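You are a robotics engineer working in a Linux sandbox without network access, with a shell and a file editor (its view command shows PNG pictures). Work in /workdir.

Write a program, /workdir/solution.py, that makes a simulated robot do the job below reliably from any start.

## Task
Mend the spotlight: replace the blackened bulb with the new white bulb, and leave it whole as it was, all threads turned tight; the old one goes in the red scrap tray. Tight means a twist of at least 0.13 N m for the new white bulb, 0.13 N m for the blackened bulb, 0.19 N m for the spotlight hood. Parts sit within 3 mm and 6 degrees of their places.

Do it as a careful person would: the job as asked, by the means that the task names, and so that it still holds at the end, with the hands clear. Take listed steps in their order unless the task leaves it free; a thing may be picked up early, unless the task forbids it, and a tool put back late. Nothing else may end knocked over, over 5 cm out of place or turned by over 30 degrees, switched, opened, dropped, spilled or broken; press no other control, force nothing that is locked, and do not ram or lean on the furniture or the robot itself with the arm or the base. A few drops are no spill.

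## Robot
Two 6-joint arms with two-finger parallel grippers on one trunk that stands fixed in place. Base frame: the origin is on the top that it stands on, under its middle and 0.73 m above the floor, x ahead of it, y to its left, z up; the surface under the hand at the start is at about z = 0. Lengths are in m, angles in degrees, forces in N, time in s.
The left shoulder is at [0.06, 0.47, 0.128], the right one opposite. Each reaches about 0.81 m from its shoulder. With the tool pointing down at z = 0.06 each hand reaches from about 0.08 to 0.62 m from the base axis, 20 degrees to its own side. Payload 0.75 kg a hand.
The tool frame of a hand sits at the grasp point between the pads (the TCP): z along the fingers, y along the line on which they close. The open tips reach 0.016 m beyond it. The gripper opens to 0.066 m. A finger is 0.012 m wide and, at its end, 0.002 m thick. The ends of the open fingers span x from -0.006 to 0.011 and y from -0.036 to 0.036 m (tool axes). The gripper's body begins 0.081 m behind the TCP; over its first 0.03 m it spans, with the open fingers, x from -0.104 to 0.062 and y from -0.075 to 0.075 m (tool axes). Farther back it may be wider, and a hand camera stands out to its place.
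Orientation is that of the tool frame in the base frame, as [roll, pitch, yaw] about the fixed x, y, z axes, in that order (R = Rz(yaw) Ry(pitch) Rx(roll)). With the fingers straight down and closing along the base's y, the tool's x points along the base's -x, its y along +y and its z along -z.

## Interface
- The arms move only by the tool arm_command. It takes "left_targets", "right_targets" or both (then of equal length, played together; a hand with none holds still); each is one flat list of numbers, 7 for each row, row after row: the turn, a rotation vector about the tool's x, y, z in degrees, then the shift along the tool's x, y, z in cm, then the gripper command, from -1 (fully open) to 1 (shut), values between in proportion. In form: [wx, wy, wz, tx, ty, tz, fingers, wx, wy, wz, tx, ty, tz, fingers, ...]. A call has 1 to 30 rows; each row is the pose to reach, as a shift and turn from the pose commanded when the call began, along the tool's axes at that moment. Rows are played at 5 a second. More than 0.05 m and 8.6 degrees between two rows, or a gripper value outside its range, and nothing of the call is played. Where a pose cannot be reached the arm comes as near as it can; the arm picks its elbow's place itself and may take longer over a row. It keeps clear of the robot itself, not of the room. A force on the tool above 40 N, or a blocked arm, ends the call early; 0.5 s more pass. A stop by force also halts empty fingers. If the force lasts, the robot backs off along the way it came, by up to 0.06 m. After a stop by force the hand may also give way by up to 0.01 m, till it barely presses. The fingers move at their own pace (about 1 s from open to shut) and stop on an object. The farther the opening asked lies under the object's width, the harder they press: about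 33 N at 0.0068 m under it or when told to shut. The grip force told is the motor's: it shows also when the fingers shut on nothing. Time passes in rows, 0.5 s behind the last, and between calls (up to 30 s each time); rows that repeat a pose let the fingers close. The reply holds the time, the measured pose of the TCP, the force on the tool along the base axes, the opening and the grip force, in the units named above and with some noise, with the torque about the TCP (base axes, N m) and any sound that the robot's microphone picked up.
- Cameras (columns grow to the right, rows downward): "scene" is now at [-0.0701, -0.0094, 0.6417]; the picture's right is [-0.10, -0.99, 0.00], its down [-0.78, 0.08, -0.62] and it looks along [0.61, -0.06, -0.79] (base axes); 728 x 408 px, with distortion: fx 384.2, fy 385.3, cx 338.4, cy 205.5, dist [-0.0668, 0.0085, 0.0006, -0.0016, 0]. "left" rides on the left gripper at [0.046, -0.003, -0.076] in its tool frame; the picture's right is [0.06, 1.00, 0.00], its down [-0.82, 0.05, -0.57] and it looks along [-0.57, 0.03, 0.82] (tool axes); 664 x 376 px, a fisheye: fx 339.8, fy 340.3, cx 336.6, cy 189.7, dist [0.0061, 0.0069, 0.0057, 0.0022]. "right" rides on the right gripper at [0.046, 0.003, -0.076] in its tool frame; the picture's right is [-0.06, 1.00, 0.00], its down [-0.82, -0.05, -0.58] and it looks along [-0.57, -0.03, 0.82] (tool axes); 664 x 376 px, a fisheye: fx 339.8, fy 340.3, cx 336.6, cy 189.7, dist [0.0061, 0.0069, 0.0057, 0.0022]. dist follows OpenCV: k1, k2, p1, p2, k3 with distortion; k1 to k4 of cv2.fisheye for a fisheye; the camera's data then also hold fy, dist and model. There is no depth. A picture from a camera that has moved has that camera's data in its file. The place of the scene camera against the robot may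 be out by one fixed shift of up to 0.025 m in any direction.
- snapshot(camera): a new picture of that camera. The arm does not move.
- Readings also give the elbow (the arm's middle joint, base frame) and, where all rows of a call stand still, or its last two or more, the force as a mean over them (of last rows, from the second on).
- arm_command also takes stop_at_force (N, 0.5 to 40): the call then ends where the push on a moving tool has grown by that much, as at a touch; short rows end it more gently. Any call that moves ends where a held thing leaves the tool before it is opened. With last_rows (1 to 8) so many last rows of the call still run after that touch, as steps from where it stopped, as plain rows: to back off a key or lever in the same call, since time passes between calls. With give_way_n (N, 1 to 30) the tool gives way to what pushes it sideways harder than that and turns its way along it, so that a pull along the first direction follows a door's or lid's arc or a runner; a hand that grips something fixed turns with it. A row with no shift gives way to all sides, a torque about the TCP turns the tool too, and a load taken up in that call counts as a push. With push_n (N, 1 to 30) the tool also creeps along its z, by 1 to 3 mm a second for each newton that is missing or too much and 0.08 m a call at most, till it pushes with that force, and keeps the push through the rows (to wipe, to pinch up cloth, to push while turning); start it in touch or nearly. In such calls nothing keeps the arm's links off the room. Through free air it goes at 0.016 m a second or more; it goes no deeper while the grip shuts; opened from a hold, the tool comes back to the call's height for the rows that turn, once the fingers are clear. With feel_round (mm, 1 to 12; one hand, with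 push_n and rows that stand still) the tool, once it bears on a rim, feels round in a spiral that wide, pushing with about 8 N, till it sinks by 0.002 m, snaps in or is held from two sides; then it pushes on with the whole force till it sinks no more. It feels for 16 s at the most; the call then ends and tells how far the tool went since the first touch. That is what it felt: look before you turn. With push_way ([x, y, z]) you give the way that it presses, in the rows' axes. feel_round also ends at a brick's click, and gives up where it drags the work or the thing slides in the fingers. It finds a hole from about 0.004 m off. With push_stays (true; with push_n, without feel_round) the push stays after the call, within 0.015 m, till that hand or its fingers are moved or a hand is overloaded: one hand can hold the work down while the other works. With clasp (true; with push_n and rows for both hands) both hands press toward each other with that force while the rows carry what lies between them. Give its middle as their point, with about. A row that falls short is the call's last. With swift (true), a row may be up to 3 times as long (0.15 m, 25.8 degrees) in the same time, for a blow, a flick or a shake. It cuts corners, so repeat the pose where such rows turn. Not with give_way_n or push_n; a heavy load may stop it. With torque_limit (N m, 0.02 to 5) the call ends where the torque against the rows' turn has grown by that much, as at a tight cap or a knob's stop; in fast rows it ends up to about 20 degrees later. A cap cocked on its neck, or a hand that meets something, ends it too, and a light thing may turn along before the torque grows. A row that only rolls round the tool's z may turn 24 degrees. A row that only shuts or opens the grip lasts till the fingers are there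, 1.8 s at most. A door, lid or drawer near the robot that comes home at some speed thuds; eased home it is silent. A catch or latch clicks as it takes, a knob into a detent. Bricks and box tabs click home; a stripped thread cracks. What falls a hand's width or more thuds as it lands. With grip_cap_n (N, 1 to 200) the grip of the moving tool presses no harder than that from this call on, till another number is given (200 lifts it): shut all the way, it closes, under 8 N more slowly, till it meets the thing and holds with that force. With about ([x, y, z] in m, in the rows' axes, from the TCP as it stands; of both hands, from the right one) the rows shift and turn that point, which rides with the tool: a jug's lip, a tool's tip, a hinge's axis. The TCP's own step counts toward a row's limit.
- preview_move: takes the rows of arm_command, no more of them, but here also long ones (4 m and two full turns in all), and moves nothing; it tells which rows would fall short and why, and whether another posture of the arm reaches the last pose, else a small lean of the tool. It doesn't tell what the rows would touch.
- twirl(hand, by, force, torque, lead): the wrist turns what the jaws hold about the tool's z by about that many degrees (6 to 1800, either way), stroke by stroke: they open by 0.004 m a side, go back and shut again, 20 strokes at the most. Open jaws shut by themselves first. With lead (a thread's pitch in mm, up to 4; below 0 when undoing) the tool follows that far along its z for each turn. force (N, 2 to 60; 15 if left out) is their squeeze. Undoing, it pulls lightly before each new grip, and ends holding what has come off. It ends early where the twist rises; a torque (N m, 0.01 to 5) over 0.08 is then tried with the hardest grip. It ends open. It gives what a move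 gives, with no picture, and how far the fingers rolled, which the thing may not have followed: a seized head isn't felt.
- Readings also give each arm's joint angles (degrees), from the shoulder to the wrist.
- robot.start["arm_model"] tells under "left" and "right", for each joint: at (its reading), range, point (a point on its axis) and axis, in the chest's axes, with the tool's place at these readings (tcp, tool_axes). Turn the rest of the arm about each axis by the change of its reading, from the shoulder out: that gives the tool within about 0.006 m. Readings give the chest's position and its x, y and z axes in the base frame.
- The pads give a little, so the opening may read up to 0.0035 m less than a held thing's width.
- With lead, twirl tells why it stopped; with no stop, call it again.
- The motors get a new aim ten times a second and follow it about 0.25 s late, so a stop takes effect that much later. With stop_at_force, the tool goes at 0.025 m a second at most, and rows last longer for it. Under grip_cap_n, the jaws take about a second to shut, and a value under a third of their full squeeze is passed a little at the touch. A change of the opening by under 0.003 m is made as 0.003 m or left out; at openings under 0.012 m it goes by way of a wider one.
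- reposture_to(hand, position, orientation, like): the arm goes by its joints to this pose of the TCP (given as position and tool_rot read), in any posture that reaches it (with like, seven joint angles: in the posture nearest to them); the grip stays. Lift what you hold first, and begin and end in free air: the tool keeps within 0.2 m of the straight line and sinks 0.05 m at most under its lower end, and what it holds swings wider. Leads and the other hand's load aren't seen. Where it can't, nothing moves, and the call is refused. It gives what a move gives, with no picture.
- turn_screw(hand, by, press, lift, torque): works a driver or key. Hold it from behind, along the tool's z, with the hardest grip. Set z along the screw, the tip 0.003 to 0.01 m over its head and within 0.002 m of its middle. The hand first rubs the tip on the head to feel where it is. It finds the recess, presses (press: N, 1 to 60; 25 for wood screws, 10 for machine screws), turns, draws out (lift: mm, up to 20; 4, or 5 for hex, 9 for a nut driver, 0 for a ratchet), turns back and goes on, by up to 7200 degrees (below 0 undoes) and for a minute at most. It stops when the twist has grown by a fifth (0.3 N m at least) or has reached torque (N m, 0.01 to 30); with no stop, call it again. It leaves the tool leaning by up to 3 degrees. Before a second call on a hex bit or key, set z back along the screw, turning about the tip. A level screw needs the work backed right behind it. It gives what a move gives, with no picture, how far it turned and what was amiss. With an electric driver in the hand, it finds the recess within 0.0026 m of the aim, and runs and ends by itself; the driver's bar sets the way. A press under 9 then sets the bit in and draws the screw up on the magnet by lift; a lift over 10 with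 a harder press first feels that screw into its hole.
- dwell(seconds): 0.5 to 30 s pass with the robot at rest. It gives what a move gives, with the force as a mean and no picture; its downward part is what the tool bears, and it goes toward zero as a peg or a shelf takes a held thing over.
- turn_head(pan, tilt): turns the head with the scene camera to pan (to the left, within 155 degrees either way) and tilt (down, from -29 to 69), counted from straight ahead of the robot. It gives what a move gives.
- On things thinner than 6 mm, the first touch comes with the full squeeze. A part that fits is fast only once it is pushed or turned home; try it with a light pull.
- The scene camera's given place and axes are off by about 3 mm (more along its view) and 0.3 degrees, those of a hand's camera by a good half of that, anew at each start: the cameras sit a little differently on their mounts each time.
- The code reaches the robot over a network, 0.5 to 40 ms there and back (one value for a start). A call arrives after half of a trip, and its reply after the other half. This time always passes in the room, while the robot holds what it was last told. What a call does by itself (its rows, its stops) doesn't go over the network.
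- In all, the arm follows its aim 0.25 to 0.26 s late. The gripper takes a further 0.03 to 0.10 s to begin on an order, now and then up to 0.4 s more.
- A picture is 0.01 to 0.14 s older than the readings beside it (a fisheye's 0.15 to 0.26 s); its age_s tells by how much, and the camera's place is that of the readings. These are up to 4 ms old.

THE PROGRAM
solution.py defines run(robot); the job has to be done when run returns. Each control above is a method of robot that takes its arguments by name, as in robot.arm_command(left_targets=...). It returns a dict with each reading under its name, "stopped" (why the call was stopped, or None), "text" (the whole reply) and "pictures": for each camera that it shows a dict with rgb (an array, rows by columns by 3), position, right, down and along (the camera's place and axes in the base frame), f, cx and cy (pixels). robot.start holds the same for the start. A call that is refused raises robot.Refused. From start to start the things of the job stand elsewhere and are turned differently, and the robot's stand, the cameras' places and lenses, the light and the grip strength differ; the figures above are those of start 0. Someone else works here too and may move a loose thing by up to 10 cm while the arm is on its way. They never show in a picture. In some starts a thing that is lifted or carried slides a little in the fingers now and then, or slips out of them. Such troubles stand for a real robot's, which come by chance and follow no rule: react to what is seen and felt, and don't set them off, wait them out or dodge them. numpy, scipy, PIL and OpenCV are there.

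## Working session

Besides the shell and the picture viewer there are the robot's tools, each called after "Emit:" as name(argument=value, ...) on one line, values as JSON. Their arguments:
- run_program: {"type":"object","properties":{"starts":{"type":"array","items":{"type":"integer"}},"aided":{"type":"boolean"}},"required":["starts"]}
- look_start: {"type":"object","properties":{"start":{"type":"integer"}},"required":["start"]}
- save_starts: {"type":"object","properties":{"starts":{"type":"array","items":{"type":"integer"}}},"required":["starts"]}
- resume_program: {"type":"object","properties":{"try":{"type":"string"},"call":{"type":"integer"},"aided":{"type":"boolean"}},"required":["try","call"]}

Start 0 reads:
t: 0.0
left_position: [0.3371, 0.1021, 0.2396]
left_tool_rot: [179.3, -0.5, 179.7]
left_wrist_force: [-0.2, -0.8, 0.2]
left_wrist_torque: [-0.02, -0.01, 0.03]
left_gripper_width: 0.066
left_grip_force: 0.1
left_joint angles: [53.0, 22.4, 0.0, 56.8, 0.0, 101.8, 52.7]
left_elbow: [0.1619, 0.3349, 0.3831]
right_position: [0.3133, -0.1617, 0.2404]
right_tool_rot: [-179.3, -0.6, -179.8]
right_wrist_force: [0.5, -0.2, 0.3]
right_wrist_torque: [0.0, 0.0, 0.03]
right_gripper_width: 0.066
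right_grip_force: 0.0
right_joint angles: [50.6, 8.5, 0.0, 77.0, 0.0, 95.5, 50.3]
right_elbow: [0.1251, -0.3901, 0.416]
chest position: [0.0002, 0.0, 0.1281]
chest axes: [[1.0, 0.0, 0.0], [0.0, 1.0, 0.0], [0.0, 0.0, 1.0]]
head pan, tilt: [-6.0, 52.0]
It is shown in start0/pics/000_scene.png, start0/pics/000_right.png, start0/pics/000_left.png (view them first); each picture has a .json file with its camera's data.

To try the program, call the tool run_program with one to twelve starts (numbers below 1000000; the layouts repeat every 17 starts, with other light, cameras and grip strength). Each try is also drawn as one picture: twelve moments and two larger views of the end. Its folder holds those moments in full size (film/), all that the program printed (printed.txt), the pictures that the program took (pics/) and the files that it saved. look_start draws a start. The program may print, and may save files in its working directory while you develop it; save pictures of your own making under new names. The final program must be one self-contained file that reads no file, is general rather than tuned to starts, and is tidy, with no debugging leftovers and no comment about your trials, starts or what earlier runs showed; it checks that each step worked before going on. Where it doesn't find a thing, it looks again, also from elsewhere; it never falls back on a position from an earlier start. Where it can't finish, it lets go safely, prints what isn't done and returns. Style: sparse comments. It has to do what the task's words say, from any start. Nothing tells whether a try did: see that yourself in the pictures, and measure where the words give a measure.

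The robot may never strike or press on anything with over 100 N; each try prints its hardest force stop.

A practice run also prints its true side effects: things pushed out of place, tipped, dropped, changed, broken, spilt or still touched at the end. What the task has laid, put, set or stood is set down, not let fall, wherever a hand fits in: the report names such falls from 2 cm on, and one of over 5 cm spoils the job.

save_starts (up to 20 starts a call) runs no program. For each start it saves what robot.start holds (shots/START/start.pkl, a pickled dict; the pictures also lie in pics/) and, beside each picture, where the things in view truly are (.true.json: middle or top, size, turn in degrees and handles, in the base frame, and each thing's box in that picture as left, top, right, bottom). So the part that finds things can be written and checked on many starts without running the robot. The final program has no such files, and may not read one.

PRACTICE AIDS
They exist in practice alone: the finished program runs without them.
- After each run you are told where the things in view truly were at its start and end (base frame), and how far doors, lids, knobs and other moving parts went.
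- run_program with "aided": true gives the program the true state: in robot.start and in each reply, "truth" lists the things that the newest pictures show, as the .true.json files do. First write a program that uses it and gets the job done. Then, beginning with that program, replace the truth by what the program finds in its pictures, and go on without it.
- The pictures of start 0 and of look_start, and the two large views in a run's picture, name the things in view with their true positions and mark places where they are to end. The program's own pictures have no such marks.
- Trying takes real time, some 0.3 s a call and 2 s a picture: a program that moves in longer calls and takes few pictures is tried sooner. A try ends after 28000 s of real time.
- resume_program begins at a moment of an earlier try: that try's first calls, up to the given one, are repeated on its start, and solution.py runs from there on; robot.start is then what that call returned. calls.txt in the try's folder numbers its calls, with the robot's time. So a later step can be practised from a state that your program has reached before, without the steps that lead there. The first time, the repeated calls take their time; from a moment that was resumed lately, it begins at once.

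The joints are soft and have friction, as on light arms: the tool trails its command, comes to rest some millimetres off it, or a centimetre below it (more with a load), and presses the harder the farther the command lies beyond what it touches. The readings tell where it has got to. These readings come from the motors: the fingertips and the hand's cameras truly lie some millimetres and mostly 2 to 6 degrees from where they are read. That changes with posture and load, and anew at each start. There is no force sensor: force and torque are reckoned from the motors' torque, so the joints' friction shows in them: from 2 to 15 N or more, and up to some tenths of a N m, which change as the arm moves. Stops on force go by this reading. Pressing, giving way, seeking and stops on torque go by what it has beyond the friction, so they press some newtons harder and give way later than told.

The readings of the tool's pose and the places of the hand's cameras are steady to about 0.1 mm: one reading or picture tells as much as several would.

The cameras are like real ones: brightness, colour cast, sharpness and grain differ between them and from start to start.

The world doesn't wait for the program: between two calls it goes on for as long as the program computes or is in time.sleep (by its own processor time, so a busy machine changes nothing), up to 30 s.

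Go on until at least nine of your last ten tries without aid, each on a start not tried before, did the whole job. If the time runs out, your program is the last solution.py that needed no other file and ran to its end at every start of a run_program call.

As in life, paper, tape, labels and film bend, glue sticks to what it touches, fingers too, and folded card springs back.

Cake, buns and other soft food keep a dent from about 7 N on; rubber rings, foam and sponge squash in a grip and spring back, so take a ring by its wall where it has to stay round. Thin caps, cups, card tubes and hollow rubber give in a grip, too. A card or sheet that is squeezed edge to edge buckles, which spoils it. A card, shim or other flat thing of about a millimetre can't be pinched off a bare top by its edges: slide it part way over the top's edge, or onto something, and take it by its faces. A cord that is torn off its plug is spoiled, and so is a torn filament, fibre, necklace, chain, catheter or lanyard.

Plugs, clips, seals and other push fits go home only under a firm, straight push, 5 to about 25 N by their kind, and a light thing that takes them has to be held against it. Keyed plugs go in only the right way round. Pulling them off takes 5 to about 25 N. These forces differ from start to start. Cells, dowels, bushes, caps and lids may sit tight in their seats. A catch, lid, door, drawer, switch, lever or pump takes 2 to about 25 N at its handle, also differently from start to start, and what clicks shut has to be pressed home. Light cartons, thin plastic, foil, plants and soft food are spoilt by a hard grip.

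```bash
cd /workdir; ls -laR . | head -50; cat start0/pics/*.json; nproc; free -g; python3 -c "import cv2, scipy, numpy; print(cv2.__version__, scipy.__version__, numpy.__version__)"
```

```text
.:
total 16
drwxr-xr-x  4 agent agent 4096 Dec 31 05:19 .
drwxr-xr-x 22 root  root  4096 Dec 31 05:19 ..
drwxr-xr-x  2 agent agent 4096 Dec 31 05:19 pics
drwxr-xr-x  3 agent agent 4096 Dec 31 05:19 start0

./pics:
total 8
drwxr-xr-x 2 agent agent 4096 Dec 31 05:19 .
drwxr-xr-x 4 agent agent 4096 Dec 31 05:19 ..

./start0:
total 12
drwxr-xr-x 3 agent agent 4096 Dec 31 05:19 .
drwxr-xr-x 4 agent agent 4096 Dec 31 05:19 ..
drwxr-xr-x 2 agent agent 4096 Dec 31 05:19 pics

./start0/pics:
total 1060
drwxr-xr-x 2 agent agent   4096 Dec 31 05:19 .
drwxr-xr-x 3 agent agent   4096 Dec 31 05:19 ..
-rw-r--r-- 1 agent agent    273 Jan  1  1970 000_left.json
-rw-r--r-- 1 agent agent 339453 Jan  1  1970 000_left.png
-rw-r--r-- 1 agent agent    275 Jan  1  1970 000_right.json
-rw-r--r-- 1 agent agent 276808 Jan  1  1970 000_right.png
-rw-r--r-- 1 agent agent    280 Jan  1  1970 000_scene.json
-rw-r--r-- 1 agent agent 444256 Jan  1  1970 000_scene.png
{"position": [0.2911, 0.0988, 0.3162], "right": [-0.0544, 0.9984, 0.0129], "down": [0.8224, 0.0374, 0.5677], "along": [0.5663, 0.0415, -0.8231], "f": 339.8, "cx": 336.6, "cy": 189.7, "fy": 340.3, "dist": [0.0061, 0.0069, 0.0057, 0.0022], "model": "fisheye", "age_s": 0.207}{"position": [0.2669, -0.159, 0.3167], "right": [0.0557, 0.9984, -0.0124], "down": [0.8223, -0.0389, 0.5678], "along": [0.5664, -0.0418, -0.8231], "f": 339.8, "cx": 336.6, "cy": 189.7, "fy": 340.3, "dist": [0.0061, 0.0069, 0.0057, 0.0022], "model": "fisheye", "age_s": 0.169}{"position": [-0.0701, -0.0094, 0.6417], "right": [-0.1038, -0.9946, 0.0], "down": [-0.7842, 0.0818, -0.6151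], "along": [0.6118, -0.0638, -0.7885], "f": 384.2, "cx": 338.4, "cy": 205.5, "fy": 385.3, "dist": [-0.0668, 0.0085, 0.0006, -0.0016, 0], "model": "radial", "age_s": 0.039}2
               total        used        free      shared  buff/cache   available
Mem:               3           0           3           0           0           3
Swap:              0           0           0
4.12.0 1.16.1 2.3.5
```

View /workdir/start0/pics/000_scene.png

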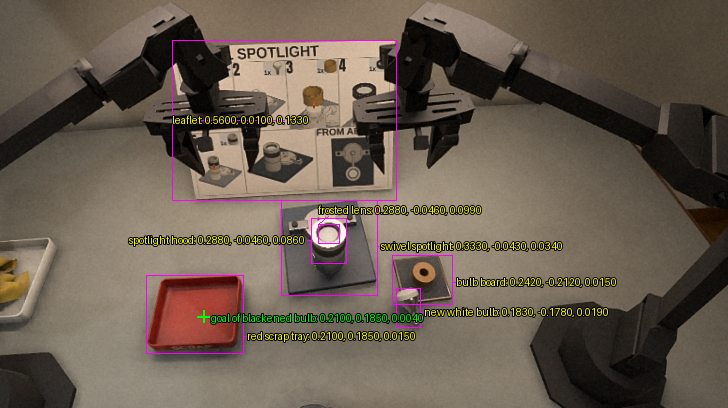

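View /workdir/start0/pics/000_right.png

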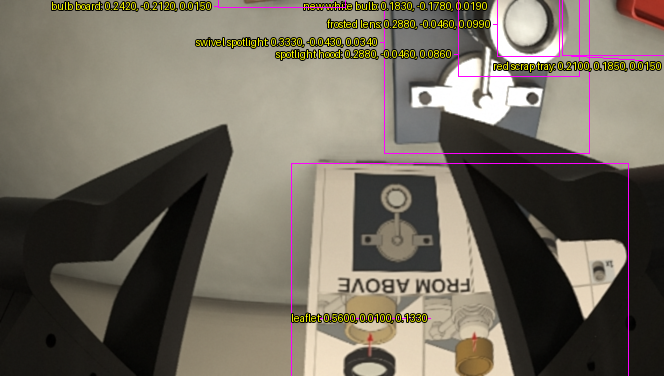

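View /workdir/start0/pics/000_left.png

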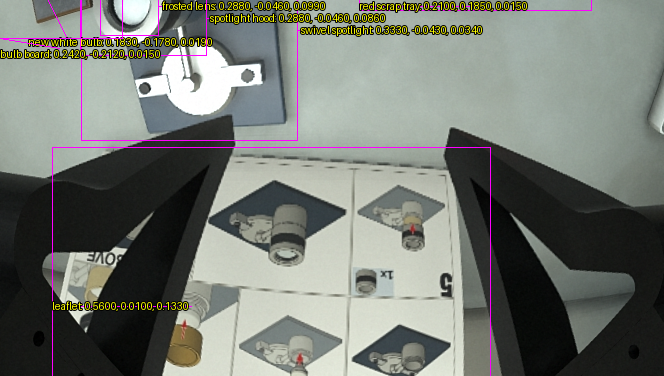

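Emit:
save_starts(starts=[0,1,2,3,4,5,6,7,8,9,10,11,12,13,14,15,16,17,18,19])

```text
shots/0: start.pkl, pics/000_scene.true.json, pics/000_right.true.json, pics/000_left.true.json
shots/1: start.pkl, pics/000_scene.true.json, pics/000_right.true.json, pics/000_left.true.json
shots/2: start.pkl, pics/000_scene.true.json, pics/000_right.true.json, pics/000_left.true.json
shots/3: start.pkl, pics/000_scene.true.json, pics/000_right.true.json, pics/000_left.true.json
shots/4: start.pkl, pics/000_scene.true.json, pics/000_right.true.json, pics/000_left.true.json
shots/5: start.pkl, pics/000_scene.true.json, pics/000_right.true.json, pics/000_left.true.json
shots/6: start.pkl, pics/000_scene.true.json, pics/000_right.true.json, pics/000_left.true.json
shots/7: start.pkl, pics/000_scene.true.json, pics/000_right.true.json, pics/000_left.true.json
shots/8: start.pkl, pics/000_scene.true.json, pics/000_right.true.json, pics/000_left.true.json
shots/9: start.pkl, pics/000_scene.true.json, pics/000_right.true.json, pics/000_left.true.json
shots/10: start.pkl, pics/000_scene.true.json, pics/000_right.true.json, pics/000_left.true.json
shots/11: start.pkl, pics/000_scene.true.json, pics/000_right.true.json, pics/000_left.true.json
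shots/12: start.pkl, pics/000_scene.true.json, pics/000_right.true.json, pics/000_left.true.json
shots/13: start.pkl, pics/000_scene.true.json, pics/000_right.true.json, pics/000_left.true.json
shots/14: start.pkl, pics/000_scene.true.json, pics/000_right.true.json, pics/000_left.true.json
shots/15: start.pkl, pics/000_scene.true.json, pics/000_right.true.json, pics/000_left.true.json
shots/16: start.pkl, pics/000_scene.true.json, pics/000_right.true.json, pics/000_left.true.json
shots/17: start.pkl, pics/000_scene.true.json, pics/000_right.true.json, pics/000_left.true.json
shots/18: start.pkl, pics/000_scene.true.json, pics/000_right.true.json, pics/000_left.true.json
shots/19: start.pkl, pics/000_scene.true.json, pics/000_right.true.json, pics/000_left.true.json
```

Emit:
look_start(start=1)

```text
t: 0.0
left_position: [0.2855, 0.04, 0.2806]
left_tool_rot: [179.2, -0.4, 179.7]
left_wrist_force: [0.0, -0.3, -0.6]
left_wrist_torque: [0.02, 0.04, -0.02]
left_gripper_width: 0.0659
left_grip_force: 0.0
left_joint angles: [62.3, 37.0, 0.0, 23.4, 0.0, 120.6, 62.0]
left_elbow: [0.1662, 0.268, 0.332]
right_position: [0.2918, -0.1994, 0.2828]
right_tool_rot: [-179.5, -0.5, -179.7]
right_wrist_force: [0.0, 0.3, -0.3]
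right_wrist_torque: [0.01, -0.01, 0.02]
right_gripper_width: 0.0659
right_grip_force: 0.0
right_joint angles: [49.4, 0.8, 0.0, 78.5, 0.1, 101.3, 49.1]
right_elbow: [0.1019, -0.422, 0.4272]
chest position: [-0.0001, 0.0, 0.128]
chest axes: [[1.0, 0.0, 0.0], [0.0, 1.0, 0.0], [0.0, 0.0, 1.0]]
head pan, tilt: [-13.0, 65.3]
pictures: runs/002_start1/pics/000_scene.png, runs/002_start1/pics/000_right.png, runs/002_start1/pics/000_left.png
```

```bash
cd /workdir; cat shots/0/pics/000_scene.true.json; echo; python3 -c "
import pickle
d=pickle.load(open('shots/0/start.pkl','rb'))
for k,v in d.items():
    if k=='pictures':
        for c,p in v.items(): print(c,{a:(b if a!='rgb' else b.shape) for a,b in p.items()})
    else: print(k,':',v)
"
python3 -c "
from PIL import Image
for g in range(0,20,6):
    W=Image.new('RGB',(728*2,408*3))
    for i in range(6):
        if g+i<20:
            im=Image.open(f'shots/{g+i}/pics/000_scene.png'); print(im.size)
            W.paste(im,((i%2)*728,(i//2)*408))
    W.save(f'pics/mont{g}.png')
"
```

```text
{"time_s": 0.0, "things": [{"name": "swivel spotlight", "centre": [0.333, -0.043, 0.034], "size": [0.16, 0.19, 0.068], "yaw": -86.0, "tilt": 0, "foot_top_z": [0.0, 0.068], "box": [281, 200, 377, 295]}, {"name": "frosted lens", "centre": [0.288, -0.046, 0.099], "size": [0.049, 0.049, 0.017], "yaw": -86.0, "tilt": 0, "foot_top_z": [0.09, 0.107], "box": [318, 224, 339, 243]}, {"name": "new white bulb", "centre": [0.183, -0.178, 0.019], "size": [0.039, 0.039, 0.064], "yaw": -165.0, "tilt": 62, "foot_top_z": [-0.013, 0.051], "box": [396, 288, 420, 327]}, {"name": "spotlight hood", "centre": [0.288, -0.046, 0.086], "size": [0.058, 0.057, 0.051], "yaw": -86.0, "tilt": 0, "foot_top_z": [0.06, 0.111], "box": [311, 218, 346, 263]}, {"name": "dud tray",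 "top": [0.21, 0.185, 0.004], "size": [0.134, 0.114], "yaw": -92.0}, {"name": "bulb board", "centre": [0.242, -0.212, 0.015], "size": [0.09, 0.09, 0.03], "yaw": -88.0, "tilt": 0, "foot_top_z": [0.0, 0.03], "box": [392, 255, 452, 304]}, {"name": "red scrap tray", "centre": [0.21, 0.185, 0.015], "size": [0.14, 0.12, 0.03], "yaw": -92.0, "tilt": 0, "foot_top_z": [0.0, 0.03], "box": [146, 275, 243, 353]}, {"name": "leaflet", "centre": [0.56, 0.01, 0.133], "size": [0.42, 0.193, 0.265], "yaw": -91.0, "tilt": 0, "foot_top_z": [0.0, 0.265], "box": [172, 40, 396, 200]}]}
stopped : None
text : t: 0.0
left_position: [0.3371, 0.1021, 0.2396]
left_tool_rot: [179.3, -0.5, 179.7]
left_wrist_force: [-0.2, -0.8, 0.2]
left_wrist_torque: [-0.02, -0.01, 0.03]
left_gripper_width: 0.066
left_grip_force: 0.1
left_joint angles: [53.0, 22.4, 0.0, 56.8, 0.0, 101.8, 52.7]
left_elbow: [0.1619, 0.3349, 0.3831]
right_position: [0.3133, -0.1617, 0.2404]
right_tool_rot: [-179.3, -0.6, -179.8]
right_wrist_force: [0.5, -0.2, 0.3]
right_wrist_torque: [0.0, 0.0, 0.03]
right_gripper_width: 0.066
right_grip_force: 0.0
right_joint angles: [50.6, 8.5, 0.0, 77.0, 0.0, 95.5, 50.3]
right_elbow: [0.1251, -0.3901, 0.416]
chest position: [0.0002, 0.0, 0.1281]
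chest axes: [[1.0, 0.0, 0.0], [0.0, 1.0, 0.0], [0.0, 0.0, 1.0]]
head pan, tilt: [-6.0, 52.0]
t : 0.0
left_position : [0.3371, 0.1021, 0.2396]
left_tool_rot : [179.3, -0.5, 179.7]
left_wrist_force : [-0.2, -0.8, 0.2]
left_wrist_torque : [-0.02, -0.01, 0.03]
left_gripper_width : 0.066
left_grip_force : 0.1
left_joint angles : [53.0, 22.4, 0.0, 56.8, 0.0, 101.8, 52.7]
left_elbow : [0.1619, 0.3349, 0.3831]
right_position : [0.3133, -0.1617, 0.2404]
right_tool_rot : [-179.3, -0.6, -179.8]
right_wrist_force : [0.5, -0.2, 0.3]
right_wrist_torque : [0.0, 0.0, 0.03]
right_gripper_width : 0.066
right_grip_force : 0.0
right_joint angles : [50.6, 8.5, 0.0, 77.0, 0.0, 95.5, 50.3]
right_elbow : [0.1251, -0.3901, 0.416]
chest position : [0.0002, 0.0, 0.1281]
chest axes : [[1.0, 0.0, 0.0], [0.0, 1.0, 0.0], [0.0, 0.0, 1.0]]
head pan, tilt : [-6.0, 52.0]
scene {'position': array([-0.0701, -0.0094,  0.6417]), 'right': array([-0.1038, -0.9946,  0.    ]), 'down': array([-0.7842,  0.0818, -0.6151]), 'along': array([ 0.6118, -0.0638, -0.7885]), 'f': 384.2, 'cx': 338.4, 'cy': 205.5, 'fy': 385.3, 'dist': array([-0.0668,  0.0085,  0.0006, -0.0016,  0.    ]), 'model': 'radial', 'age_s': 0.039, 'rgb': (408, 728, 3)}
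right {'position': array([ 0.2669, -0.159 ,  0.3167]), 'right': array([ 0.0557,  0.9984, -0.0124]), 'down': array([ 0.8223, -0.0389,  0.5678]), 'along': array([ 0.5664, -0.0418, -0.8231]), 'f': 339.8, 'cx': 336.6, 'cy': 189.7, 'fy': 340.3, 'dist': array([0.0061, 0.0069, 0.0057, 0.0022]), 'model': 'fisheye', 'age_s': 0.169, 'rgb': (376, 664, 3)}
left {'position': array([0.2911, 0.0988, 0.3162]), 'right': array([-0.0544,  0.9984,  0.0129]), 'down': array([0.8224, 0.0374, 0.5677]), 'along': array([ 0.5663,  0.0415, -0.8231]), 'f': 339.8, 'cx': 336.6, 'cy': 189.7, 'fy': 340.3, 'dist': array([0.0061, 0.0069, 0.0057, 0.0022]), 'model': 'fisheye', 'age_s': 0.207, 'rgb': (376, 664, 3)}
arm_model : {'left': {'at': [53.02, 22.36, 0.01, 56.78, 0.04, 101.79, 52.66], 'range': [[-175.0, 175.0], [-104.0, 70.0], [0.0, 0.0], [2.0, 178.0], [-175.0, 175.0], [-105.0, 126.0], [-175.0, 175.0]], 'point': [[0.06, 0.47, -0.048], [0.06, 0.47, 0.0], [0.06, 0.47, 0.0], [0.1618, 0.3348, 0.2548], [0.28, 0.1779, 0.2925], [0.339, 0.0995, 0.3113], [0.338, 0.1008, 0.2066]], 'axis': [[0.0, 0.0, -1.0], [0.7988, 0.6016, 0.0], [0.0, 0.0, 0.0], [0.7988, 0.6016, 0.0], [-0.5908, 0.7845, -0.1884], [0.7989, 0.6015, -0.0007], [0.0103, -0.0125, 0.9999]], 'slides': [False, False, False, False, False, False, False], 'tcp': [0.3371, 0.102, 0.1116], 'tool_axes': [[-0.9999, 0.0055, 0.0096], [0.0056, 0.9999, 0.0125], [-0.0095, 0.0125, -0.9999]]}, 'right': {'at': [50.57, 8.45, 0.0, 76.97, 0.03, 95.49, 50.31], 'range': [[-175.0, 175.0], [-104.0, 70.0], [0.0, 0.0], [2.0, 178.0], [-175.0, 175.0], [-105.0, 126.0], [-175.0, 175.0]], 'point': [[0.06, -0.47, -0.048], [0.06, -0.47, 0.0], [0.06, -0.47, 0.0], [0.1254, -0.3904, 0.288], [0.252, -0.2365, 0.304], [0.3153, -0.1595, 0.312], [0.3142, -0.1607, 0.2072]], 'axis': [[0.0, 0.0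, 1.0], [-0.7724, 0.6351, 0.0], [0.0, 0.0, 0.0], [-0.7724, 0.6351, 0.0], [0.6331, 0.77, 0.0798], [-0.7725, 0.6351, 0.0005], [-0.0104, -0.012, -0.9999]], 'slides': [False, False, False, False, False, False, False], 'tcp': [0.3133, -0.1618, 0.1123], 'tool_axes': [[-0.9999, -0.0038, 0.0097], [-0.0039, 0.9999, -0.0119], [-0.0096, -0.012, -0.9999]]}}
(728, 408)
(728, 408)
(728, 408)
(728, 408)
(728, 408)
(728, 408)
(728, 408)
(728, 408)
(728, 408)
(728, 408)
(728, 408)
(728, 408)
(728, 408)
(728, 408)
(728, 408)
(728, 408)
(728, 408)
(728, 408)
(728, 408)
(728, 408)
```

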